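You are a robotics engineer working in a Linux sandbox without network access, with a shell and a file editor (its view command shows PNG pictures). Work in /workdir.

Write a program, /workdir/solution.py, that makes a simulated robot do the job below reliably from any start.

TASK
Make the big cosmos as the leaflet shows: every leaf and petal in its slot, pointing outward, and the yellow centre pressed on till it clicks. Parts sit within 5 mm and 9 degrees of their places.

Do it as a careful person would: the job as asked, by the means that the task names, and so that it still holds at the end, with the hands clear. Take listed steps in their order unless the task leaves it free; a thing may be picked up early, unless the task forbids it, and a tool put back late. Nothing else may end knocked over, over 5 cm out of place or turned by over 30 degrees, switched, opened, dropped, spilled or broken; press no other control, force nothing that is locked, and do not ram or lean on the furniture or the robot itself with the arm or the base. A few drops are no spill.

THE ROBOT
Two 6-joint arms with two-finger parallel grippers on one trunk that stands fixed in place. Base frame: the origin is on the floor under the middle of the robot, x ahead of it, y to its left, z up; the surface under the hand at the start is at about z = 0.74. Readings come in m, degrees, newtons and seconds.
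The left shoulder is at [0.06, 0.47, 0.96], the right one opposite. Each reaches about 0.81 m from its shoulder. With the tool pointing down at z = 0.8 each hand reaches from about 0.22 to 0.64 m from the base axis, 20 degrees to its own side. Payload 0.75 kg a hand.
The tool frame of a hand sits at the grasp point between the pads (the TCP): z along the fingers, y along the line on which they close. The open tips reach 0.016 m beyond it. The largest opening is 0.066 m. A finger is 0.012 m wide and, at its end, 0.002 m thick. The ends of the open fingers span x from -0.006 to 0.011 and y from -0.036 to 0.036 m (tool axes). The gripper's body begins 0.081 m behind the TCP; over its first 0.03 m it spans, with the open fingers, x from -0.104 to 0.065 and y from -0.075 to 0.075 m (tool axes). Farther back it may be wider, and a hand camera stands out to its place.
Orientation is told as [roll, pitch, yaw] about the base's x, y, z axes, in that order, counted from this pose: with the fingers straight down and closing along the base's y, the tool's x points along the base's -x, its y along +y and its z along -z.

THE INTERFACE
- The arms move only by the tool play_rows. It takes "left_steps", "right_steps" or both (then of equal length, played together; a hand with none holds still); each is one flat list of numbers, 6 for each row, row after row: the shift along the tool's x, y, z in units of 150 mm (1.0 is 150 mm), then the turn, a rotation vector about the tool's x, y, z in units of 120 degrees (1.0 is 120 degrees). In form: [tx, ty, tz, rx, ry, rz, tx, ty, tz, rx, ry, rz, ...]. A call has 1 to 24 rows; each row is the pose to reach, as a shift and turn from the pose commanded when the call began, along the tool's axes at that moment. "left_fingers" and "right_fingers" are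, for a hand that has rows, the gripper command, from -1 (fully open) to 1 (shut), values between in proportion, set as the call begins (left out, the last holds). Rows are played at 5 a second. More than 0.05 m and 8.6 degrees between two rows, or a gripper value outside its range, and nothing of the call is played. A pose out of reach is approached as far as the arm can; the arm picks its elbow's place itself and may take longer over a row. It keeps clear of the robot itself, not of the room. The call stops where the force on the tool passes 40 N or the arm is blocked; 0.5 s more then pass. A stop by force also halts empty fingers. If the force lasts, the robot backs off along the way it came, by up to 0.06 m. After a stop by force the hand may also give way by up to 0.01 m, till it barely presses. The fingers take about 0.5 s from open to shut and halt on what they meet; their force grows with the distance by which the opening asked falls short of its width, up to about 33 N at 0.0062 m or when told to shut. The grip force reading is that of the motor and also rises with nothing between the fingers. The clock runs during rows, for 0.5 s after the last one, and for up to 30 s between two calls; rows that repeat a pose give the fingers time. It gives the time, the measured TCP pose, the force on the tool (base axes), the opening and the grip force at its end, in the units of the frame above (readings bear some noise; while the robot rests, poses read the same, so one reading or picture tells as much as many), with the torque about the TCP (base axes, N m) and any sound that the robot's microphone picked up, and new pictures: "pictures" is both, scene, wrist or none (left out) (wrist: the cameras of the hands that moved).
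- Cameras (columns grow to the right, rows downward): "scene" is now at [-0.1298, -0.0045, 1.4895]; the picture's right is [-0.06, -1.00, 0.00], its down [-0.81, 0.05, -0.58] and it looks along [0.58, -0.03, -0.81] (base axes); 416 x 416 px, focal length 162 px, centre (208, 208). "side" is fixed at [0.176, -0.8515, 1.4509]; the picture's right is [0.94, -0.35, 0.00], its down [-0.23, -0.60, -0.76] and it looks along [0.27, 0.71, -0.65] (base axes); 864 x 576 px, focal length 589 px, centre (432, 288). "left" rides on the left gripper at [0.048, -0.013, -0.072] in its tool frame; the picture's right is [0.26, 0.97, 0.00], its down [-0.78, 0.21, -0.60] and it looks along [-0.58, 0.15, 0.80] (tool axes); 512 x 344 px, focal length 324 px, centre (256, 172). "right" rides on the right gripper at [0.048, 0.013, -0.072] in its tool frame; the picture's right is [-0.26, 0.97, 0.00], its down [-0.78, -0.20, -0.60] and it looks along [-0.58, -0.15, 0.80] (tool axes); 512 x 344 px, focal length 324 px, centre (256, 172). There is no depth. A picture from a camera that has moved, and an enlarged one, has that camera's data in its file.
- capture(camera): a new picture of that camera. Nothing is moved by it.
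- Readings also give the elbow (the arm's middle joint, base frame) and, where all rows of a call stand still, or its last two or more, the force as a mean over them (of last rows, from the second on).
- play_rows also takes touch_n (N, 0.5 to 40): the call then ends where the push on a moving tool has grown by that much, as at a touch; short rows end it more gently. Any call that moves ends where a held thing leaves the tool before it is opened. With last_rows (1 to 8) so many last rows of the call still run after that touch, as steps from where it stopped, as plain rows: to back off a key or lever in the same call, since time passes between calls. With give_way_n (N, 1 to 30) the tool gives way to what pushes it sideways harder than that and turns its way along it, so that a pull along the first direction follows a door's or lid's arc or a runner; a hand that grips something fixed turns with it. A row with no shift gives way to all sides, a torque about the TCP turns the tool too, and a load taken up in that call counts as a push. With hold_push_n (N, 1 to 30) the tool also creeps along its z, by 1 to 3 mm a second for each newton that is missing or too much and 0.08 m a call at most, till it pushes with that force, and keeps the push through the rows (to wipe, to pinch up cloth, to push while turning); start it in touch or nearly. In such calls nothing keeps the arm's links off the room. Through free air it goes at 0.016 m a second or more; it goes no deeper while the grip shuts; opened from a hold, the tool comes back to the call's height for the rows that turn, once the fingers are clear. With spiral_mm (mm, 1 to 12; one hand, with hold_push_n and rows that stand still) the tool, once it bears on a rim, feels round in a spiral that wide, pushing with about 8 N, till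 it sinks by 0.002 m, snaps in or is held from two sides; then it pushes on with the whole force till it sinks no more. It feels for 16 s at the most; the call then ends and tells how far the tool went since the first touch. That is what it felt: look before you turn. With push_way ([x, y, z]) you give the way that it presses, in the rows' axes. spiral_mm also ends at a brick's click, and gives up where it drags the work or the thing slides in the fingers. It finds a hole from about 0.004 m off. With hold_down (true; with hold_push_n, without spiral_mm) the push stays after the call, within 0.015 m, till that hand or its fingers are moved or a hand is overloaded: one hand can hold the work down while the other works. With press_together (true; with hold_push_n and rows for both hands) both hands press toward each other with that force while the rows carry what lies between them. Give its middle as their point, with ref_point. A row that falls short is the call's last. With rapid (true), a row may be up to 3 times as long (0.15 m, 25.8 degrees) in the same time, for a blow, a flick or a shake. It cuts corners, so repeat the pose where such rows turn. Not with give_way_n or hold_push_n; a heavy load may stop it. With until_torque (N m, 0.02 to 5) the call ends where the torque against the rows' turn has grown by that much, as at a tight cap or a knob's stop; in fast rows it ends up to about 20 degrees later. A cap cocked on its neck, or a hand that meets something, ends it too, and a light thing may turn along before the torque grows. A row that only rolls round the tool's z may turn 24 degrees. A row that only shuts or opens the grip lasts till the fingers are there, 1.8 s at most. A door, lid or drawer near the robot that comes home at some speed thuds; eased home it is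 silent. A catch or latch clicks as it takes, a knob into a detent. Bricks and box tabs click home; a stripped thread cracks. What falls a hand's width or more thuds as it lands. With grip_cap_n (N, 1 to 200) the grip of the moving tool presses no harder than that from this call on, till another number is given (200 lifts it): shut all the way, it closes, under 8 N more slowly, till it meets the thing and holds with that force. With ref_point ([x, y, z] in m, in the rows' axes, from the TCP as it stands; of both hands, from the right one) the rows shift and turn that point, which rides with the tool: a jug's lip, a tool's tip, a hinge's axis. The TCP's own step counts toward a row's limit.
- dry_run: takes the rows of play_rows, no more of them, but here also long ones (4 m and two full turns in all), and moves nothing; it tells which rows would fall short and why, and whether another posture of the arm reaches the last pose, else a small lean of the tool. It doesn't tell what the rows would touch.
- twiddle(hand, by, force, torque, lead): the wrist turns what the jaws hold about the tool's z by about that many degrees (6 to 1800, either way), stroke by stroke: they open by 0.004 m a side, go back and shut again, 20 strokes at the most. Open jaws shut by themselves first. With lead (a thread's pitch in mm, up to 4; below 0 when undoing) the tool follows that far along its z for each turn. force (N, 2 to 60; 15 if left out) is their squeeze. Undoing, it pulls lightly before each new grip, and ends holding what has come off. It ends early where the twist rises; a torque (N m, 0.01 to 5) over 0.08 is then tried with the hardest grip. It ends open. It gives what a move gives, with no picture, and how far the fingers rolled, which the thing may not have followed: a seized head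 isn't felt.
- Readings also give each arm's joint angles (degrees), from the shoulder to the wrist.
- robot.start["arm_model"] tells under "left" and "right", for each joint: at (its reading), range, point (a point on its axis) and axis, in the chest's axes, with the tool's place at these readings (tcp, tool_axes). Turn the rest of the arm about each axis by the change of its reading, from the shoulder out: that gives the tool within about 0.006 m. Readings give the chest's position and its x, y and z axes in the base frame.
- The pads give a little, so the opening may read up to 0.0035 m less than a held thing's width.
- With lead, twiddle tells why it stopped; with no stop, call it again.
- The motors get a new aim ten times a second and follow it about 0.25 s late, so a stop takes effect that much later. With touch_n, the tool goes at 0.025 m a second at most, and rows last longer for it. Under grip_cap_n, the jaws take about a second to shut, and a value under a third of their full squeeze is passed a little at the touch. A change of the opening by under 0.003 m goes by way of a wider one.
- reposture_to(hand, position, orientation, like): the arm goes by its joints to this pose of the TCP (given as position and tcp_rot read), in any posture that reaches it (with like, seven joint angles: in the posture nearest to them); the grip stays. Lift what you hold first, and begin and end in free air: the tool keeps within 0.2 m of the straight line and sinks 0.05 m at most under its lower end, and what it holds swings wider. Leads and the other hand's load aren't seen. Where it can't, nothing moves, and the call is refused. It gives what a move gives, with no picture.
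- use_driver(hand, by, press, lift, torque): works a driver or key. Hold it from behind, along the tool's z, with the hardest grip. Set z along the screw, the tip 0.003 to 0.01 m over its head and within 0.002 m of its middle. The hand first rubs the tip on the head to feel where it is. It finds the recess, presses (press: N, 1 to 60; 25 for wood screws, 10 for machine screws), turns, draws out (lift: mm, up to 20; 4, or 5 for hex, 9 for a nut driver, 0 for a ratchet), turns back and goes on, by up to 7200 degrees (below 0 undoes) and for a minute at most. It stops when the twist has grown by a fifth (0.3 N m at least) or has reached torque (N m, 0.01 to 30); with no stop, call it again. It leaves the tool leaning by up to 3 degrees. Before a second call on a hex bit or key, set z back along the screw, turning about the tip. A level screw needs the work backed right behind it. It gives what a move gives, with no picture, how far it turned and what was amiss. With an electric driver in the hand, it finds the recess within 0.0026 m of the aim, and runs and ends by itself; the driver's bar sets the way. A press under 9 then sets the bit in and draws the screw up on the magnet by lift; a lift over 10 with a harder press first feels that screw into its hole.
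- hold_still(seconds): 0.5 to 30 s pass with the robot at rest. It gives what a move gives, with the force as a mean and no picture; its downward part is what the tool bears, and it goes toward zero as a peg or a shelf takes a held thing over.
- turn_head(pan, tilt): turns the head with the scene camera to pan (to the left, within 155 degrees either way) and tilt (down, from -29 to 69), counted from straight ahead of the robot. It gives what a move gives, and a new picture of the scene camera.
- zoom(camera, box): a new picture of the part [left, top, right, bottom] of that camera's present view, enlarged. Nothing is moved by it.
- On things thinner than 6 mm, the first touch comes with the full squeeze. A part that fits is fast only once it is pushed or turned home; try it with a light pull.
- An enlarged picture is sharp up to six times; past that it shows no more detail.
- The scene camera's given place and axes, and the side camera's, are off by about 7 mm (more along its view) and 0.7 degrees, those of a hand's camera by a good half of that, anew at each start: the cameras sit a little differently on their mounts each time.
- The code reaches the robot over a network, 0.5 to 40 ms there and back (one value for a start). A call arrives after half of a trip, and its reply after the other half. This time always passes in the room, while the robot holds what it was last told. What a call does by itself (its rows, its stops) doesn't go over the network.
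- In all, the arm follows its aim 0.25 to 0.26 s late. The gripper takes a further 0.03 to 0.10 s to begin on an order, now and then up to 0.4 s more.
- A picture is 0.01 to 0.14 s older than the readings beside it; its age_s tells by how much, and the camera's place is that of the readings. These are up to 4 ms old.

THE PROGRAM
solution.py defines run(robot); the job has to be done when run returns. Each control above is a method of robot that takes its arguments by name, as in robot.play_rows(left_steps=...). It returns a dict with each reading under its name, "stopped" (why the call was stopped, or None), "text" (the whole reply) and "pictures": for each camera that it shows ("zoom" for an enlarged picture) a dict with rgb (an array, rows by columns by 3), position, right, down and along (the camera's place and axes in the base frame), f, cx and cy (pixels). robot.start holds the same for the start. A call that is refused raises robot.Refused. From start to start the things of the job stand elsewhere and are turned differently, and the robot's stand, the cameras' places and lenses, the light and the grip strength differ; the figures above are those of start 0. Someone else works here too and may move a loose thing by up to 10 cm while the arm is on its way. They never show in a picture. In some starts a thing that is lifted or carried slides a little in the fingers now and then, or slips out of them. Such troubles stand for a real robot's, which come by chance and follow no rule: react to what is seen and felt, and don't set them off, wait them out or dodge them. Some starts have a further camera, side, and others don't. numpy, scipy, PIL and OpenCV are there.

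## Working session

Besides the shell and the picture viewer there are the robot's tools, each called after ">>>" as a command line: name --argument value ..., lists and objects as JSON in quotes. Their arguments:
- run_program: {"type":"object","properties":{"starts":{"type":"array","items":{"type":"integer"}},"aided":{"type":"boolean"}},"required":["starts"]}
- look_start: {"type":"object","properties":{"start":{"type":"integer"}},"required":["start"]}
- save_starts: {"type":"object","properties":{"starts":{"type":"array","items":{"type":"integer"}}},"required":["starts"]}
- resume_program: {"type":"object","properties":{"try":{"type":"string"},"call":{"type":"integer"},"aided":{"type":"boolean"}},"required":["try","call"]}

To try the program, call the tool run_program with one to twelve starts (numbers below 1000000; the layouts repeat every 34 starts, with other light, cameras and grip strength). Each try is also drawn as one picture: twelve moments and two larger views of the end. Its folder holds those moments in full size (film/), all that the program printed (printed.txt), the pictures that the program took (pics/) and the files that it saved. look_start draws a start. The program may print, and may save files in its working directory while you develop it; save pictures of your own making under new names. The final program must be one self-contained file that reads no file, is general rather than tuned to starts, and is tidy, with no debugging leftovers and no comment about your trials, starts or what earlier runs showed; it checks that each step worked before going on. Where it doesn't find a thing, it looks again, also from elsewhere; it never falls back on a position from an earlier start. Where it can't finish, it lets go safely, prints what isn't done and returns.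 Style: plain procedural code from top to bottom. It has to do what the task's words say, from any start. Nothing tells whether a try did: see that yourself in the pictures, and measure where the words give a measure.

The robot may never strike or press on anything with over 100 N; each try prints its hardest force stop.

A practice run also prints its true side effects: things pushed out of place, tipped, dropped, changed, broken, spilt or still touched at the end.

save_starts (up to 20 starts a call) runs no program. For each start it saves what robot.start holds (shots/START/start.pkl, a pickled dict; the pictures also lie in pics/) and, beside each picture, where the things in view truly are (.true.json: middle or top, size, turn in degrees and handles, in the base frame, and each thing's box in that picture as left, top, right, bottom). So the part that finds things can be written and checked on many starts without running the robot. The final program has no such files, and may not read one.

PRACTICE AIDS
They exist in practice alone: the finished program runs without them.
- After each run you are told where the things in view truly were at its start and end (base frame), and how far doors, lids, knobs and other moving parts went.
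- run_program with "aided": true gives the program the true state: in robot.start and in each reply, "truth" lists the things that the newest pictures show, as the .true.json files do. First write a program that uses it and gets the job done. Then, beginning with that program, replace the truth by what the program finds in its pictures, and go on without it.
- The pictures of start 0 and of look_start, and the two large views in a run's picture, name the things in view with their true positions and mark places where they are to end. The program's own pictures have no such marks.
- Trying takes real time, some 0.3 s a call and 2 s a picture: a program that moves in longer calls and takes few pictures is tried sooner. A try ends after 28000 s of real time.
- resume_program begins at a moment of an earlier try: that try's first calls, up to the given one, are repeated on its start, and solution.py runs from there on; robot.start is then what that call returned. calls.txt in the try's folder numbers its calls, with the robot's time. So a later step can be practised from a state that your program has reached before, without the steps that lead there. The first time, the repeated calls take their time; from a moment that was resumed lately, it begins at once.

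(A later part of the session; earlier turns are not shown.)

```bash
cd /workdir; cat src/d_motion.py src/e_world.py
```

```text
# ---------------------------------------------------------------- moving the arms

REACH = 0.601
SAFE_HEIGHT = 0.94
SAG = np.array([0, -0.8, 0.8, 0, -1.2, 0]) * DEG  # how far the aim lies from a joint that only bears its load
DRAG = np.array([0.17, 0.68, 0.47, 0.17, 0.22, 0.25]) * DEG  # how much farther to keep it moving against friction


def told(arm):
    roll, pitch, yaw = np.array(arm.reply[arm.name + "_tcp_rot"]) * DEG
    return shift(*arm.reply[arm.name + "_position"]) @ turn("z", yaw) @ turn("y", pitch) @ turn("x", roll) @ DOWN


def twisted(arm, T, sign=1):
    """The pose T turned about the TCP by what the wrist's joints are off, or back."""
    out = tool_for(arm, joints_for(arm, T) + sign * arm.twist)
    out[..., :3, 3] = T[..., :3, 3]
    return out


def reading(arm):
    return twisted(arm, told(arm))


def opening_of(arm):
    return arm.reply[arm.name + "_opening"]


def make_arm(robot, name):
    """An arm, with its camera's place mended by how the fingers show in its picture."""
    side, picture = 1 if name == "left" else -1, robot.start["pictures"][name]
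    arm = Record(robot=robot, name=name, side=side, shoulder=np.array([0.06, 0.47 * side, 0.96]), reply=robot.start,
                 sag=SAG, twist=np.zeros(6), tuned=False, offset=np.zeros(3), tint=tint_of(picture["rgb"]),
                 kind=None, held=None, met=0.0, stand=None, parked=False, heard="")
    arm.aim = shift(*told(arm)[:3, 3]) @ DOWN
    view = make_view(picture, arm.tint)
    arm.lens = Record(f=view.f, centre=view.centre, size=np.array(view.light.shape[::-1]))
    given = view.T = inv(told(arm)) @ view.T
    view.rgb = np.clip(view.rgb.mean(2), 35, 110)[..., None].repeat(3, 2)
    tool, _ = fit_edges([view], lambda eye: finger_edges(opening_of(arm)), np.eye(4), spread_of(3, 0.3),
                        (9, 8, 5, 3, 1.5, 1, 0.6, 0.6))
    arm.mount = inv(tool) @ given
    return arm


def line(A, B, stride, degrees=6):
    step = gap(A, B)
    count = int(max(norm(step[:3]) / stride, norm(step[3:]) / (degrees * DEG))) + 1
    return list(nudged(A, np.outer(np.arange(1, count + 1) / count, step)))


def find_aim(arm):
    """After the robot has changed the motors' aim by itself, take it to be where the tool rests."""
    arm.aim = tool_for(arm, joints_for(arm, told(arm)) + arm.sag * (not arm.reply["stopped"]))


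def play(arm, aims, opening=None):
    """Aim the motors at these poses in turn. Any stop is trouble."""
    fingers = {} if opening is None else {arm.name + "_fingers": float(np.clip(1 - opening / 0.033, -1, 1))}
    arm.parked = False
    while aims:
        aims = [row for A, B in zip([arm.aim, *aims], aims) for row in line(A, B, 0.049, 8.5)]
        rows = [gap(np.eye(4), inv(arm.aim) @ T) / np.repeat([0.15, 120 * DEG], 3) for T in aims[:24]]
        arm.reply = arm.robot.play_rows(**{arm.name + "_steps": np.ravel(rows).tolist()}, **fingers)
        arm.aim, aims = aims[len(rows) - 1], aims[24:]
        arm.heard += "".join(text for text in arm.reply["text"].splitlines() if text.startswith("heard"))
        if arm.reply["stopped"] or "out of reach" in arm.reply["text"]:
            find_aim(arm)
        if arm.reply["stopped"]:
            raise Trouble(f"the {arm.name} arm was stopped: {arm.reply['stopped']}")


def grip(arm, opening):
    play(arm, [arm.aim] * 2, opening)
    return opening_of(arm)


def drive(arm, path, gain=0.0, opening=None):
    """Take the joints through these angles against sag and friction, and learn that share of what they miss."""
    start = joints_for(arm, told(arm))
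    moving = (abs(path - start) > 0.07 * DEG).any(0)
    path = np.where(moving, path, start)
    steps = np.diff([start, *path], axis=0)
    if abs(steps).max() > 1 or abs(path[-1, [3, 5]]).max() > 173 * DEG:
        raise Trouble(f"the {arm.name} wrist can't turn that far")
    play(arm, list(tool_for(arm, path + arm.sag + DRAG * np.sign(steps))), opening)
    if gain and "out of reach" not in arm.reply["text"]:
        sag = arm.sag + gain * (path[-1] - joints_for(arm, told(arm)))
        arm.sag = np.clip(sag, SAG - DEG, SAG + DEG)
        arm.aim = tool_for(arm, joints_for(arm, arm.aim) + arm.sag - sag)  # the rest is no sag but a drifted aim


def within_reach(arm, T):
    """What the motors must read for the pose T, leaned about the fingertips as far as the arm's length asks for."""
    T = twisted(arm, T, -1)
    for _ in range(4):
        wrist = wrist_of(arm, T)
        axis = np.cross(T[:3, 2], wrist / norm(wrist))
        excess = max(norm(wrist) - REACH, 0)
        T = nudged(T @ shift(*PAD), np.r_[0, 0, 0, axis * excess / 0.217 / max(axis @ axis, 0.1)]) @ shift(*-PAD)
    return T


def glide(arm, T, gain=0.0, stride=0.02, opening=None):
    """Go straight to T. Gives how far off the fingertips are."""
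    drive(arm, joints_for(arm, np.array(line(told(arm), within_reach(arm, T), stride))), gain, opening)
    return norm((reading(arm) - T)[:3] @ np.r_[PAD, 1])


def relax(arm):
    """Stop pressing, without moving."""
    drive(arm, joints_for(arm, told(arm))[None])


def sink_onto(arm, point, target, beyond):
    """Take a point of the tool through a target just under it, and that far beyond.

    The large joints move only in jerks, so the wrist takes aim first and then the shoulder alone moves.
    """
    for _ in range(6):
        q = joints_for(arm, told(arm))
        places = carry(twisted(arm, tool_for(arm, q + 1e-4 * np.eye(6)[[1, 3, 4]])), point[None])[:, 0]
        here = carry(twisted(arm, tool_for(arm, q)), point[None])[0]
        slopes = (places - here).T / 1e-4
        shoulder, roll, bend = np.clip(np.linalg.solve(slopes, target - here), -4 * DEG, 4 * DEG)
        if norm(slopes[:, 1:] @ [roll, bend]) < 0.6 * MM:
            break
        drive(arm, q + [[0, 0, 0, roll, bend, -roll * np.cos(q[4])]], 0.5)
    step = np.eye(6)[1] * (shoulder - beyond / slopes[2, 0])
    drive(arm, joints_for(arm, told(arm)) + np.outer([0.5, 1], step))


def unflip(arm):
    """Bring a wrist that has flipped over back to its usual posture, high above the table."""
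    play(arm, [raised(arm.aim, max(1.1 - arm.aim[2, 3], 0))])
    waist = float(joints_for(arm, told(arm))[0])
    place = arm.shoulder + [0.35 * np.cos(waist), 0.35 * np.sin(waist), 0.14]
    arm.reply = arm.robot.reposture_to(hand=arm.name, position=place.tolist(), orientation=[0, 0, waist / DEG],
                                       like=[-arm.side * waist / DEG, 10, 0, 70, 0, 100, 0])
    find_aim(arm)


def travel(arm, T, height=SAFE_HEIGHT, opening=None):
    """Go up, across with the hand and its load above that height, and gently down to T."""
    if arm.reply[arm.name + "_joint angles"][5] < 2:
        unflip(arm)
    ends = np.stack([told(arm), within_reach(arm, T)])
    wrists, q = wrist_of(arm, ends), joints_for(arm, ends)
    share = np.linspace(0, 1, 120)[:, None]
    waist, radius, z = (np.c_[q[:, 0], norm(wrists[:, :2]), wrists[:, 2]].T @ np.c_[1 - share, share].T)
    last = (1 - share) * q[0, 3:] + share * q[1, 3:]

    def poses(waist, radius, z, last):
        radius = np.minimum(radius, np.sqrt(max(REACH, *norm(wrists)) ** 2 - z ** 2))
        return tool_at(arm, np.c_[radius * np.cos(waist), radius * np.sin(waist), z], last)

    points = np.vstack([HAND, box((3,), (-36, 36), (17,))] + ([carry(arm.held, BODY[arm.kind])] if arm.kind else []))
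    lowest = carry(poses(waist, radius, z, last), points)[..., 2].min(1)
    high = poses(waist, radius, z + np.maximum(height - lowest, 0), last)
    rows = [ends[0]]
    for leg, stride in ((high[:1], 0.042), (high, 0.042), (ends[1:], 0.024)):
        for pose, following in zip(leg, [*leg[1:], None]):
            step = None if following is None else gap(rows[-1], following)
            if step is None or norm(step[:3]) > 0.04 or norm(step[3:]) > 7.8 * DEG:
                rows += line(rows[-1], pose, stride, 8) if norm(gap(rows[-1], pose)) > 1e-4 else []
    last_row = rows.pop()
    rows += [nudged(last_row, 0.2 * gap(last_row, rows[-1])), last_row] if rows else [last_row]
    drive(arm, joints_for(arm, np.array(rows)), 0.7, opening)
    if norm((told(arm) - ends[1])[:3, 3]) > 0.04:
        raise Trouble(f"the {arm.name} arm did not get where it was sent")


def look(arm, point=None, half=None):
    """A view from the hand's camera, enlarged to show that far (half) round a point if one is given."""
    if point is None:
        picture = arm.robot.capture(camera=arm.name)["pictures"][arm.name]
    else:
        camera, size = Record(T=reading(arm) @ arm.mount, **vars(arm.lens)), arm.lens.size / 2
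        reach = size * np.clip(half * camera.f / norm(point - camera.T[:3, 3]) / size[1], 1 / 6, 1)
        middle = np.clip(project(camera, point), reach, 2 * size - reach)
        frame = np.r_[middle - reach, middle + reach].tolist()
        picture = arm.robot.zoom(camera=arm.name, box=frame)["pictures"]["zoom"]
    view = make_view(picture, arm.tint)
    view.tool = reading(arm)
    view.T = view.tool @ arm.mount
    fingers = [carry(view.tool, (FINGER + [0, opening_of(arm) / 2, 0]) * [1, side, 1]) for side in (1, -1)]
    return hide(view, fingers, int(view.f / 130))


def park(arm):
    if not arm.parked:
        travel(arm, shift(*arm.shoulder) @ turn("z", 40 * DEG * arm.side) @ shift(0.3, 0, 0.03) @ DOWN)
        arm.parked = True


# ---------------------------------------------------------------- a map of the table

CELL, CORNER = 4 * MM, np.array([0.1, -0.92])
CELLS = CORNER + CELL * np.moveaxis(np.mgrid[:220, :460], 0, -1)
BARE, RACK, OTHER, VOID = range(4)
BEAM_X, BEAM_H = 0.16, 0.18  # the robot's own beam that carries its arms


def at_cells(image, points):
    index = np.clip(np.rint((points[..., :2] - CORNER) / CELL).astype(int), 0, np.array(image.shape) - 1)
    return image[index[..., 0], index[..., 1]]


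def piled(heights, pieces):
    """The map of heights with these convex pieces added."""
    layer = np.zeros_like(heights)
    for piece in sorted(pieces, key=lambda piece: piece[:, 2].max()):
        corners = np.rint((piece[:, 1::-1] - CORNER[::-1]) / CELL).astype("i4")
        cv2.fillConvexPoly(layer, cv2.convexHull(corners), float(piece[:, 2].max()))
    return np.maximum(heights, layer)


def widened(heights, cells):
    return cv2.dilate(heights, cv2.getStructuringElement(cv2.MORPH_ELLIPSE, (2 * cells + 1,) * 2))


def label_cells(view, before):
    """What stands on each cell, the job's things aside. Hidden cells stay as before, or are like their neighbours."""
    def from_above(image, z, outside):
        return sample(image.astype("f4"), project(view, np.dstack([CELLS, z + 0 * CELLS[..., 0]])), outside) > 0.5

    table = np.maximum(colour(view, "grey") * (1 - colour(view, "small")), colour(view, "cream"))
    labels = np.argmax([table, colour(view, "wood"), 0.4 + 0 * table], 0)
    nearest = ndimage.distance_transform_edt(view.clear < 0.5, (4, 1), return_distances=False, return_indices=True)
    labels = labels[tuple(nearest)]
    other = from_above(ndimage.uniform_filter((labels == OTHER).astype("f4"), 11) > 0.55, TABLE, 1)
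    blobs = ndimage.label(ndimage.binary_dilation(other, iterations=2))[0]
    other |= ndimage.binary_closing(other & (blobs == blobs[-1, 0]) & (CELLS[..., 0] > 0.55), np.ones((25, 25)))
    cells = np.where(from_above(labels == RACK, TABLE, 0) & from_above(labels == RACK, TABLE + RACK_H, 0), RACK, BARE)
    cells[other] = OTHER
    begun = np.cumsum(from_above((labels == BARE) & (view.light > -0.6), TABLE, 0), 0) > 1
    cells[np.arange(len(cells))[:, None] < ndimage.median_filter(begun.argmax(0), 75) - 1] = VOID
    if before is not None:
        seen = from_above(view.clear, TABLE, 1) & from_above(view.clear, TABLE + RACK_H, 1)
        cells = np.where(seen, cells, before)
    return cells


def heights_of(cells):
    """Racks have a known height. Other things may rise like a leaning sign, as high as their shadow allows."""
    row = np.arange(len(cells))[:, None]
    front = row - np.maximum.accumulate(np.where(cells == OTHER, 0, row))
    back = np.minimum.accumulate(np.where(cells == OTHER, 999, row)[::-1])[::-1] - row
    other = np.minimum(0.01 + CELL * np.minimum(1.9 * front, 1.2 * back), 0.22)
    beam = CELLS[..., 0] < BEAM_X
    return (TABLE + np.select([beam, cells == RACK, cells == OTHER], [BEAM_H, RACK_H, other])).astype("f4")


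# ---------------------------------------------------------------- taking stock

SEEN_CLOSELY = 1.1  # the score of a part whose pose a hand's camera has mended


def scene_view(job):
    """The work area from the head, stitched from four enlarged pictures."""
    if job.boxes is None:
        lens = make_view(job.robot.turn_head(pan=0, tilt=job.tilt)["pictures"]["scene"], 0)
        top, bottom = project(lens, np.array([[0.9, 0, TABLE], [0.24, 0, TABLE]]))[:, 1].astype(int).tolist()
        middle = lens.light.shape[1] // 2
        size = min(bottom - top, middle // 2)
        job.boxes = [[middle + k * size, bottom - size, middle + (k + 1) * size, bottom] for k in range(-2, 2)]
    tiles = [job.robot.zoom(camera="scene", box=part)["pictures"]["zoom"] for part in job.boxes]
    strips = [tile["rgb"].astype("f4") + 1 for tile in tiles]
    gains = np.cumprod([1] + [np.median(a[:, -2:] / b[:, :2]) for a, b in zip(strips, strips[1:])])
    rgb = np.hstack([strip * gain / gains[2] for strip, gain in zip(strips, gains)])
    return make_view({**tiles[0], "rgb": rgb}, tint_of(np.hstack(strips[1:3])[:, strips[0].shape[1] // 2:]))


def stand_pieces(stand, filled):
    return [carry(stand, piece) for piece in (STEM, DISC)] + seated_pieces(stand, filled)


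def middle_of(kind, T):
    return carry(T, MIDDLE[kind][None])[0]


def place_of(part):
    return middle_of(part.kind, part.pose)


def wanted(job, kind):
    """How many parts of this kind should still lie about."""
    return int((~job.filled[kind]).sum()) - sum(arm.kind == kind for arm in job.arms)


def take_stock(job, view):
    """Find the stand, the loose parts and all else in a view of the whole work area."""
    stand, score = find_stand(view, job.filled)
    if job.stand is not None:
        still, still_score = track_stand(view, job.stand, job.filled, 4)
        stand, score = (still, still_score) if still_score > score - 0.05 else (stand, score)
    if score < 0.5:
        job.boxes, job.tilt = None, RANDOM.uniform(42, 58)
        raise Trouble("the stand is not in sight")
    stand = fit_stand([view], stand, job.filled, spread_of(4, 1.5), (2, 1.2, 0.8))[0]
    job.stand = shift(*cast(view, project(view, stand[None, :3, 3]), TABLE + STAND_H)[0]) @ turn("z", heading(stand))
    view, parts = hide(view, stand_pieces(stand, job.filled), 3), []
    for kind in SLOTS:
        found = [Record(kind=kind, pose=T, score=score)
                 for T, score in find_parts(view, kind, wanted(job, kind) + 2)]
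        known = [part for part in job.parts if part.kind == kind and (
                 in_sight(view, carry(part.pose, INSIDE[kind])).mean() < 0.6
                 or part.score >= SEEN_CLOSELY and any(norm(place_of(part) - place_of(new)) < 0.02 for new in found))]
        parts += best_parts(job, kind, found + known)
    view = hide(view, [carry(stand, BASE)] + [piece for p in parts for piece in pieces_at(p.kind, p.pose)], 4)
    job.parts, job.cells = parts, label_cells(view, job.cells)
    job.fixed = heights_of(job.cells)
    for part in parts:
        part.pose = settled(job, part.kind, part.pose, view.T[:3, 3])


def settled(job, kind, T, eye):
    """The pose T slid along the line of sight till the part rests on the table or a rack, or stands in a slot."""
    ray = (T[:3, 3] - eye) / (T[2, 3] - eye[2])
    in_slot = nudged(T, ray * (TABLE + RACK_H - DEPTH - T[2, 3]))
    if kind != "centre" and T[2, 2] > np.cos(12 * DEG) and at_cells(job.cells, in_slot[:3, 3]) == RACK:
        return in_slot
    poses = nudged(T, np.outer(np.arange(-40, 41) * MM, ray))
    points = carry(poses, BODY[kind])
    floor = TABLE + RACK_H * at_cells(ndimage.binary_erosion(job.cells == RACK, iterations=2), points)
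    return poses[((points[..., 2] - floor).min(1) > 0).argmax()]


def best_parts(job, kind, candidates):
    """The likeliest of these, without doubles and without what a closer look has shown to be something else."""
    chosen = []
    for part in sorted(candidates, key=lambda part: -part.score):
        taken = [place_of(other) for other in chosen + job.ghosts if other.kind == kind]
        if part.score > 0.33 and all(norm(place - place_of(part)) > 0.022 for place in taken):
            chosen.append(part)
    return chosen[:max(wanted(job, kind), 0)]
```

```bash
cd /workdir; cat src/f_plan.py
```

```text
# ---------------------------------------------------------------- ways to hold a part

def grip_pose(lean, x, z, flipped=0):
    """The tool with its fingertips at (x, 0, z) of a part, leaning toward the part's x. Degrees and mm."""
    return (shift(np.asarray(x) * MM, 0, np.asarray(z) * MM) @ turn("y", np.asarray(lean) * DEG)
            @ turn("z", np.pi * np.asarray(flipped)) @ DOWN @ shift(*-PAD))


def grips_for(kind):
    """Tool poses in the part's frame, with the opening to come with and a cost for the less sure ones."""
    def add(poses, opening, cost):
        grips.extend(zip(poses, np.broadcast_to(opening, len(poses)), np.broadcast_to(cost, len(poses))))

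    grips = []
    if kind == "centre":
        about, lean = grid(SPINS, (25, 12, 0, -12, -24, -35, -43, -52))
        add(turn("z", about) @ grip_pose(lean, -4 * np.sin(lean * DEG), 4), 0.056, abs(lean) / 150)
    else:
        lean, flipped = grid((0, -7, -14, -24, -34, -48, -62, -78, -95, -115, -140, -165, -190, -215, -240), (0, 1))
        x = np.interp(lean, (-250, -180, -90, -60, -35, -12, 0), (-3, 0, 3.5, 1, -1.5, -2.5, -5.5))
        z = np.interp(lean, (-250, -180, -90, -35, -12, 0), (10, 16, 18, 20, 20, 18))
        add(grip_pose(lean, x, z, flipped), np.where(lean > -10, 0.036, 0.026),
            np.interp(lean, (-48, -34, -14, -7, 0), (0.1, 0, 0, 0.2, 0.5)) + 0.1 * flipped)
        # a part that lies on its side is taken across its tab, or by the blade's upper rim
        lean, flipped = grid((-120, -90, -60, 60, 90, 120), (0, 1))
        add(turn("z", np.pi / 2) @ grip_pose(lean, -np.sign(lean), 9, flipped), 0.02, 0.5)
        x, y, z = RIMS[kind][RIMS[kind][:, 1].argmax()]
        lean, flipped, side = grid((-25, 0, 25), (0, 1), (1, -1))
        add(shift(x, 0, z - 2 * MM) @ turn("y", -np.arctan(BLADES[kind][0])) @ turn("x", side * np.pi / 2)
            @ grip_pose(lean, 0, y / MM - 17, flipped), 0.032, 0.3)
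    if kind == "leaf":
        add(grip_pose((5, 12, 20), 33, 37, 1), 0.056, 0)
    poses, opening, cost = (np.array(column) for column in zip(*grips))
    return Record(poses=poses, opening=opening, cost=cost)


SPINS = np.arange(0, 360, 30) * DEG
GRIPS = {kind: grips_for(kind) for kind in SLOTS}
LEAF_LOOK = 0.034  # a held leaf hides its slot unless it is this far out


def fit_to_insert(kind, G):
    """Whether a part can be put into its slot with the tool at G in the part's frame."""
    x, y, z = np.moveaxis((G @ shift(*PAD))[..., :3, 3], -1, 0) / MM
    lean = np.arctan2(-G[..., 0, 2], -G[..., 2, 2]) / DEG
    if kind == "centre":
        return (G[..., 2, 2] < -np.cos(30 * DEG)) & (z > -1) & (z < 10)
    if kind == "leaf":
        return (G[..., 1, 1] < -0.97) & (lean > -8) & (lean < 30) & (x > 22)
    return (G[..., 1, 1] > 0.97) & (lean > -43) & (lean < -3) & (z > DEPTH / MM + 1.5) & (z < 27) & (abs(x + 2) < 6)


# ---------------------------------------------------------------- what the arms can take

def ground_of(job, stand=None, filled=None, without=None):
    """Heights of all on the table, fine and widened; the stand counts only if its pose is given."""
    fine = piled(job.fixed, [piece for part in job.parts if part is not without
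                             for piece in pieces_at(part.kind, part.pose)])
    if stand is not None:
        flower = piled(0 * fine, stand_pieces(raised(stand, 0.008), job.filled if filled is None else filled))
        fine = np.maximum(piled(fine, [carry(stand, BASE)]), widened(flower, 2))
    return Record(fine=fine, wide=widened(fine, 3))


def clearance(heights, points):
    return (points[..., 2] - at_cells(heights, points)).min(-1)


def strain(arm, ground, T, opening=0.026, reach=0.595):
    """How hard each of these tool poses is to take, from 0 up; infinite where it can't be."""
    shape, T = T.shape[:-2], T.reshape(-1, 4, 4)
    opening = np.broadcast_to(opening, shape).reshape(-1, 1, 1)
    length = norm(wrist_of(arm, T))
    cost = np.full(len(T), np.inf)
    ok = np.flatnonzero((length < reach) & (length > 0.24) & (T[:, 2, 2] < -0.3))
    play_room = np.zeros(len(T))
    play_room[ok] = joint_room(arm, T[ok])
    ok = np.flatnonzero(play_room > 0)
    for ok in np.array_split(ok, len(ok) // 5000 + 1):
        tips = mirrored(FINGERTIP) + np.repeat([[0, 0.5, 0], [0, -0.5, 0]], len(FINGERTIP), 0) * opening[ok]
        tips = carry(T[ok], tips)
        room = np.minimum(clearance(ground.fine, tips) + 8 * MM, clearance(ground.wide, carry(T[ok], HAND)) - 3 * MM)
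        effort = (0.4 * np.clip(1 - room / 0.012, 0, 1) + 0.15 * (1 + T[ok, 2, 2])
                  + 0.3 * np.clip(1 - np.minimum((reach - length[ok]) / 0.045, play_room[ok] / 0.16), 0, 1) ** 2)
        cost[ok] = np.where((room > 0) & (tips[..., 2] > TABLE - 2 * MM).all(-1), effort, np.inf)
    return cost.reshape(shape)


def insert_strain(arm, ground, kind, seats, grips):
    """The strain for each seat and each grip."""
    cost = np.max([strain(arm, ground, seats[..., None, :, :] @ shift(out, 0, 0.012) @ grips, reach=0.588)
                   for out in ((0, LEAF_LOOK) if kind == "leaf" else (0,))], 0)
    free = clearance(ground.fine, carry(seats, BODY[kind])) > 3 * MM
    return np.where(fit_to_insert(kind, grips) & free[..., None], cost, np.inf)


def slot_costs(job, kind, stands):
    """For each arm, each place of the stand, each empty slot and each grip, the strain of putting a part in."""
    usable, ground = fit_to_insert(kind, GRIPS[kind].poses), ground_of(job)
    seats = stands[..., None, :, :] @ SEATS[kind][~job.filled[kind]]
    costs = np.full((2, *seats.shape[:-2], len(usable)), np.inf, "f4")
    costs[..., usable] = [insert_strain(arm, ground, kind, seats, GRIPS[kind].poses[usable]) for arm in job.arms]
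    if kind == "centre":  # it may be turned at will
        return np.tile(costs.reshape(*costs.shape[:-1], len(SPINS), -1).min(-2), len(SPINS))
    return costs


def viewing_pose(job, arm, point, like, distance):
    """A tool pose, turned much like the given one, from which the hand's camera has a free view of the point."""
    about, lean, off = grid(np.arange(0, 360, 15), (-35, -20, -5, 10, 25), (20, 28, 38))
    poses = turn("z", about * DEG) @ turn("y", lean * DEG) @ DOWN
    rays = (poses @ turn("y", -off * DEG))[:, :3, 2]
    poses[:, :3, 3] = point - distance * rays - poses[:, :3, :3] @ arm.mount[:3, 3]
    ground = ground_of(job, job.stand)
    sight = clearance(ground.wide, point - rays[:, None] * np.linspace(0.07, distance, 15)[:, None])
    costs = (strain(arm, ground, raised(poses, -0.015), 0.066) + 1.5 * rays[:, 2] + 2 * (sight < 0)
             + 0.2 * norm(joints_for(arm, poses)[:, 3:] - joints_for(arm, like)[3:]) + abs(off - 28) / 100)
    if np.isfinite(costs.min()):
        return poses[costs.argmin()]
    if distance > 0.5:
        raise Trouble("there is no place to look from")
    return viewing_pose(job, arm, point, like, distance + 0.05)


# ---------------------------------------------------------------- places to set a part down

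def free_spots(job, kind, ground):
    """Poses in which a part can lie safely on the table or a rack, clear of all else."""
    x, y, yaw = grid(np.arange(0.3, 0.66, 0.025), np.arange(-0.5, 0.5, 0.025),
                     np.arange(0, 360, 360 if kind == "centre" else 30) * DEG)
    poses = shift(x, y) @ turn("z", yaw)
    level = np.select([ndimage.binary_erosion(job.cells == label, iterations=4) for label in (BARE, RACK)],
                      [TABLE, TABLE + RACK_H], np.nan)
    level[ndimage.binary_dilation(job.cells == VOID, iterations=10)] = np.nan
    span = 0.0 if kind == "centre" else norm(RIMS[kind][-1])
    near, far = (at_cells(level, (poses @ shift(along))[:, :3, 3]) for along in (0, span))
    ok = np.isfinite(near + far) & (far == near if kind == "leaf" else far >= near)
    tilt = LYING[kind] - np.arcsin((far - near)[ok] / (span or 1))
    poses = shift(0, 0, near[ok] + HALF_X * np.sin(tilt)) @ poses[ok] @ turn("y", tilt)
    loose = np.where(ground.wide > widened(job.fixed, 3) + MM, ground.wide, 0)
    points = carry(poses, BODY[kind])
    return poses[(clearance(ground.fine, points) > -5 * MM) & (clearance(loose, points) > 0.2)]


def releases_for(kind):
    """Poses to let a part go in, in the frame of the spot where it is to lie, and how unsure each is.

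    The first ones have it lie or tip over its blade's end. From the others it drops and rolls, to lie as it may.
    """
    if kind == "centre":
        return Record(poses=turn("z", SPINS), risk=0 * SPINS)
    more, tip = np.array([0, 20 * DEG, 72 * DEG - LYING[kind], 82 * DEG - LYING[kind]]), shift(*RIMS[kind][-1])
    roll, tilt, height = grid(np.arange(-60, 61, 15), (-25, 0, 25, 45), (0, 0.02))
    rolled = on_ground(kind, turn("x", roll * DEG) @ turn("y", LYING[kind] + tilt * DEG), height)
    return Record(poses=np.concatenate([tip @ turn("y", more) @ inv(tip), turn("y", -LYING[kind]) @ rolled]),
                  risk=np.r_[np.array([0, 0.2, 0.5, 0.7]) * (1 + (kind == "leaf")),
                             1.5 + abs(roll) / 25 + abs(tilt) / 60 + height / 0.03])


RELEASES = {kind: releases_for(kind) for kind in SLOTS}


def route_for(job, kind):
    """What it takes to get a part into the stand: for each arm and grip, and from each free spot.

    It counts on the stand being at its goal. Setting a part down costs 1.
    """
    stand, grips = job.stand if job.goal is None else job.goal, GRIPS[kind]
    ground, later = ground_of(job, job.stand), ground_of(job, stand, with_crown(job))
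    spots = free_spots(job, kind, later)
    spots = spots[~in_the_way(ndimage.minimum_filter(swept(job, stand), 7), carry(spots, BODY[kind]))]
    direct = slot_costs(job, kind, stand).min(1)
    if kind != phase_of(job):
        direct = np.minimum(direct, np.where(fit_to_insert(kind, grips.poses), 1.2, np.inf))
    take = np.array([strain(arm, later, spots[:, None] @ grips.poses, grips.opening) + grips.cost
                     for arm in job.arms])
    put = np.array([np.min([strain(arm, ground, spots[:, None] @ (release @ grips.poses)) + risk
                            for release, risk in zip(RELEASES[kind].poses[:4], RELEASES[kind].risk)], 0)
                    for arm in job.arms])
    put = np.minimum(put, put.min(2, keepdims=True) + 3)
    onward = direct
    for _ in range(4):
        value = (take + onward[:, None]).min((0, 2))
        aside = 1 + (put + value[:, None]).min(1, initial=np.inf)
        onward = np.minimum(direct, aside)
    return Record(direct=direct, aside=aside, spots=spots, value=value)


def choose_spot(job, arm):
    """Where to let go of the held part so that it is easiest to go on with: that pose, the spot, and the risk."""
    route, releases, ground = route_for(job, arm.kind), RELEASES[arm.kind], ground_of(job, job.stand)
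    costs = np.array([strain(arm, ground, route.spots @ (release @ inv(arm.held))) + np.minimum(route.value, 9) + risk
                      for release, risk in zip(releases.poses, releases.risk)])
    if not np.isfinite(costs).any():
        raise Trouble("there is no room to set the part down")
    way, spot = np.unravel_index(costs.argmin(), costs.shape)
    return route.spots[spot] @ releases.poses[way], route.spots[spot], releases.risk[way]


def choose_seat(job, arm):
    """The slot for the held part: of those within easy reach the hardest, and none over a part still to be taken."""
    kind, index = arm.kind, np.flatnonzero(~job.filled[arm.kind])
    spins = turn("z", np.arange(0, 360, 15 if kind == "centre" else 360) * DEG)
    seats = (job.stand @ SEATS[kind][index])[:, None] @ spins
    costs = insert_strain(arm, ground_of(job), kind, seats, inv(arm.held)[None])[..., 0]
    if kind != "centre":
        ways = np.isfinite(slot_costs(job, kind, job.stand)).sum((0, 2))
        costs += (0.08 * ways + 0.3 * job.misses[kind][index])[:, None]
        for part in job.parts:
            costs += 0.5 * (norm((seats @ shift(0.06))[..., :2, 3] - part.pose[:2, 3]) < 0.12)
    if not np.isfinite(costs).any():
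        return None
    slot, spin = np.unravel_index(costs.argmin(), costs.shape)
    return index[slot], spins[spin]


# ---------------------------------------------------------------- which part next, and how

def pick_options(job, part, ground):
    """Tool poses in the part's frame for each grip, square to it or askew, and each arm's cost for them."""
    grips = GRIPS[part.kind]
    if part.kind == "centre":
        yaw = roll = np.zeros(1)
    elif part.pose[2, 2] > np.cos(10 * DEG):
        yaw, roll = grid((0, -8, 8), (0,))
    else:
        yaw, roll = grid((0, -12, 12, -25, 25, -38, 38), (0, -10, 10, -20, 20, -30, 30))
    square = part.pose @ grips.poses
    about = shift(*(square @ shift(*PAD))[:, :3, 3].T) @ turn("z", heading(square))
    poses = about @ (turn("z", yaw * DEG) @ turn("x", roll * DEG))[:, None] @ inv(about) @ square
    opening = np.minimum(grips.opening + 0.3 * MM * (abs(yaw) + abs(roll))[:, None], 0.066)
    askew = (abs(yaw) + 1.3 * abs(roll))[:, None]
    cost = grips.cost + askew / 100 + (askew / 40) ** 2 + np.where((grips.opening > 0.05) & (askew > 16), np.inf, 0)
    costs = np.array([strain(arm, ground, poses, opening) + cost for arm in job.arms])
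    return inv(part.pose) @ poses, opening, costs + failures(job, part)[:, None]


def choose_pick(job, parts, onward):
    """The best way to take one of these parts, where onward(kind) tells what each arm and grip costs thereafter."""
    picks = []
    for part in parts:
        poses, opening, costs = pick_options(job, part, ground_of(job, job.stand, without=part))
        costs = costs + onward(part.kind)[:, None] + 1 - part.score
        side, askew, grip = np.unravel_index(costs.argmin(), costs.shape)
        picks.append(Record(part=part, arm=job.arms[side], grip=grip, pose=poses[askew, grip],
                            opening=opening[askew, grip], cost=costs.min()))
    return min((pick for pick in picks if np.isfinite(pick.cost)), key=lambda pick: pick.cost, default=None)


def failures(job, part):
    """A cost for each arm and grip that has already failed on this part."""
    costs = np.zeros((2, len(GRIPS[part.kind].cost)))
    for pick in job.failed:
        if pick.part.kind == part.kind and norm(place_of(pick.part) - place_of(part)) < 0.03:
            costs += 0.3
            costs[int(pick.arm.side < 0), pick.grip] += 0.5
    return costs


def phase_of(job):
    return next((kind for kind in SLOTS if not job.filled[kind].all()), None)


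def with_crown(job):
    """The slots that will be filled while the present kind of part is being taken."""
    return {kind: filled | (kind == "large" == phase_of(job)) for kind, filled in job.filled.items()}


def hemmed_in(job, part, stand):
    """Whether a part can't be taken with ease once the stand is there and has its large petals."""
    if phase_of(job) == "leaf" or norm(part.pose[:2, 3] - stand[:2, 3]) > 0.3:
        return False
    now, later = (pick_options(job, part, ground)[2].min() for ground in
                  (ground_of(job, without=part), ground_of(job, stand, with_crown(job), part)))
    return later > max(now + 0.3, 0.8)


# ---------------------------------------------------------------- where the stand is best worked on

def stand_points(filled):
    return np.vstack([rings((82, -123), count=24)] + [carry(SEATS[kind][filled[kind]], BODY[kind][8::2]).reshape(-1, 3)
                                                      for kind in ("leaf", "large")]) - [0, 0, 3 * MM]


def crowding(job, places):
    """How far the stand's base at these places comes too near to a rack, the table's edge or anything fixed."""
    return np.maximum(BASE_R + 0.025 - CELL * at_cells(ndimage.distance_transform_edt(job.cells == BARE), places), 0)


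def slide_path(job, goals):
    """The stand's poses along a way to each of these goals, which bends where it has to."""
    along, bends = np.linspace(0, 1, 17)[1:, None], np.array([0, 0.4, -0.4, 0.9, -0.9, 1.5, -1.5])
    way = (goals - job.stand)[..., None, None, :2, 3]
    ways = way * along + way[..., ::-1] * [1, -1] * bends[:, None, None] * along * (1 - along)
    best = ((crowding(job, job.stand[:2, 3] + ways) ** 2).sum(-1) + 2e-4 * abs(bends)).argmin(-1)
    way = np.take_along_axis(ways, best[..., None, None, None], -3)[..., 0, :, :]
    yaw = (heading(goals) - heading(job.stand) + np.pi) % (2 * np.pi) - np.pi
    return shift(way[..., 0], way[..., 1]) @ job.stand @ turn("z", yaw[..., None] * along[:, 0])


def swept(job, goal):
    """For each cell, how high a thing may be there if the stand is to slide to the goal."""
    ceiling = np.full_like(job.fixed, 9)
    if goal is not job.stand:
        path = slide_path(job, goal)
        leaves = (path[:, None] @ SEATS["leaf"][job.filled["leaf"]]).reshape(-1, 4, 4)
        ceiling[piled(0 * job.fixed, carry(leaves, BODY["leaf"])) > 0] = TABLE + 0.04
        ceiling[piled(0 * job.fixed, carry(path, rings((84, 0)))) > 0] = 0
    return ceiling


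def in_the_way(ceiling, points):
    return (points[..., 2] > at_cells(ceiling, points)).any(-1)


def stand_grips(job, goal):
    """The best arm and tool pose, in the stand's frame, for sliding it by its boss to the goal."""
    about, lean = grid(np.arange(0, 360, 10), (30, 15, 0, -12, -25, -35, -45, -55))
    grips = turn("z", about * DEG) @ grip_pose(lean, -4 * np.sin(lean * DEG), 5)
    alone = piled(np.zeros_like(job.fixed), seated_pieces(job.stand, job.filled))
    fits = clearance(alone, carry(job.stand @ grips, np.vstack([HAND, mirrored(FINGERTIP + [0, 0.013, 0])]))) > 0
    poses = np.concatenate([job.stand[None], slide_path(job, goal)])[:, None] @ grips
    ground = ground_of(job)
    costs = np.array([np.where(fits & (abs(np.diff(joints_for(arm, poses), axis=0)) < 1).all((0, 2)),
                               strain(arm, ground, poses).max(0), np.inf) for arm in job.arms])
    side, grip = np.unravel_index(costs.argmin(), costs.shape)
    return (job.arms[side], grips[grip]) if np.isfinite(costs.min()) else None


def grip_costs(job, part):
    """For each arm and grip, about what it takes to have the part held so, if need be by way of the table."""
    costs = pick_options(job, part, ground_of(job, without=part))[2].min(1)
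    best = costs.min(1, keepdims=True)
    return np.minimum(np.minimum(costs, 3), np.minimum(best + 1.2, best[::-1] + 1.8)).astype("f4")


def phase_cost(job, kind, goals):
    """For each place of the stand, about how many extra moves the parts of this kind would take.

    The next part counts in full, the others less, since the stand can be moved again for them.
    """
    slots, rows, total = slot_costs(job, kind, goals), np.arange(len(goals)), 0
    grips = [grip_costs(job, part)[:, None, None] for part in job.parts if part.kind == kind] or [0]
    pairs = np.stack([(slots + costs).min((0, 3)) for costs in grips], 1)
    for most in [6] + [0.9] * (min(pairs.shape[1:]) - 1):
        part, slot = np.unravel_index(pairs.reshape(-1, len(grips) * pairs.shape[2]).argmin(1), pairs.shape[1:])
        total += np.minimum(pairs[rows, part, slot], most)
        pairs[rows, part] = pairs[rows, :, slot] = np.inf
    return total


def goal_costs(job, goals, stuck):
    """For each place of the stand, about how many extra moves the rest of the job would take from there."""
    now = phase_of(job)
    points = carry(slide_path(job, goals), stand_points(job.filled))
    brink = at_cells(ndimage.distance_transform_edt(job.cells != VOID) * CELL, goals[:, :3, 3])
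    costs = 1.5 * np.clip(1 - brink / 0.17, 0, 1)
    for dead_end in job.dead_ends:
        away = (goals - dead_end)[:, :2]
        costs += 4 * np.clip(1 - norm(away[..., 3]) / 0.1 - norm(away[..., 0]) / 2, 0, 1)
    for part, is_stuck in zip(job.parts, stuck):
        shape = widened(piled(0 * job.fixed, pieces_at(part.kind, part.pose)), 1)
        blocks = (clearance(shape, points).min(1) < 0) & (norm(goals - job.stand).sum(-1) > 0)
        distance = norm(goals[:, :2, 3] - part.pose[:2, 3])
        if is_stuck:
            costs += 8 * blocks + (6 if part.kind == now else 2) * np.clip((0.24 - distance) / 0.1, 0, 1)
        else:
            costs += blocks | (distance < (0.11 if now == "leaf" or part.kind == "large" else 0.18))
    kinds = [kind for kind in SLOTS if not job.filled[kind].all()]
    return costs + sum(weight * phase_cost(job, kind, goals) for kind, weight in zip(kinds, (1, 0.15)))


def choose_goal(job, must_move):
    """Where to slide the stand for the parts now due; None if it may as well stay."""
    stuck = [np.isinf(pick_options(job, part, ground_of(job, job.stand, without=part))[2].min()) for part in job.parts]
    goals, costs = job.stand[None], goal_costs(job, job.stand[None], stuck) + 9 * must_move
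    around = nudged(job.stand, [-0.09, 0, 0])
    for count, spread in ((5000, spread_of((170, 150, 0), (0, 0, 180))), (400, spread_of((20, 20, 0), (0, 0, 25)))):
        tries = nudged(around, RANDOM.uniform(-spread, spread, (count, 6)))
        room = clearance(np.where(job.cells == VOID, TABLE + 0.01, job.fixed - 5 * MM),
                         carry(slide_path(job, tries), stand_points(job.filled)))
        tries = tries[room[:, 2:].min(1) > 0]
        way = (tries - job.stand)[:, :2]
        effort = 0.7 + 2 * norm(way[..., 3]) + 0.1 * norm(way[..., 0]) + 25 * crowding(job, tries[:, :2, 3])
        goals, costs = np.concatenate([goals, tries]), np.r_[costs, effort + goal_costs(job, tries, stuck)]
        best = next(k for k in costs.argsort() if k == 0 or stand_grips(job, goals[k]))
        if best == 0:
            return None
        around = goals[best]
    return around


# ---------------------------------------------------------------- the next step

def next_pick(job):
    """The part to take next: first those in the way, then those that are due. None if the stand is to be moved."""
    def onward(kind):
        if (kind, job.goal is None) not in known:
            route = route_for(job, kind)
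            due = kind == now and job.goal is None
            known[kind, job.goal is None] = np.minimum(route.direct, route.aside) if due else route.aside
        return known[kind, job.goal is None]

    known, now, pick = {}, phase_of(job), None
    if job.goal is None:
        pick = choose_pick(job, [part for part in job.parts if part.kind == now], onward)
        job.dead_ends += [job.stand] * (pick is None)
        if pick is None or job.may_slide and (pick.cost > 1 or not job.filled[now].any()):
            job.goal, job.may_slide = choose_goal(job, pick is None), False
        if pick is None and job.goal is None:
            raise Trouble(f"no {now} part can be taken as things stand")
    stand = job.stand if job.goal is None else job.goal
    ceiling = swept(job, stand)
    blocking = [part for part in job.parts if in_the_way(ceiling, carry(part.pose, BODY[part.kind]))]
    first = choose_pick(job, blocking + [part for part in job.parts if hemmed_in(job, part, stand)], onward)
    if first is None and blocking:
        job.dead_ends, job.goal = job.dead_ends + [job.goal], None
        raise Trouble("a part blocks the stand's way")
    return first or (pick if job.goal is None else None)
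```

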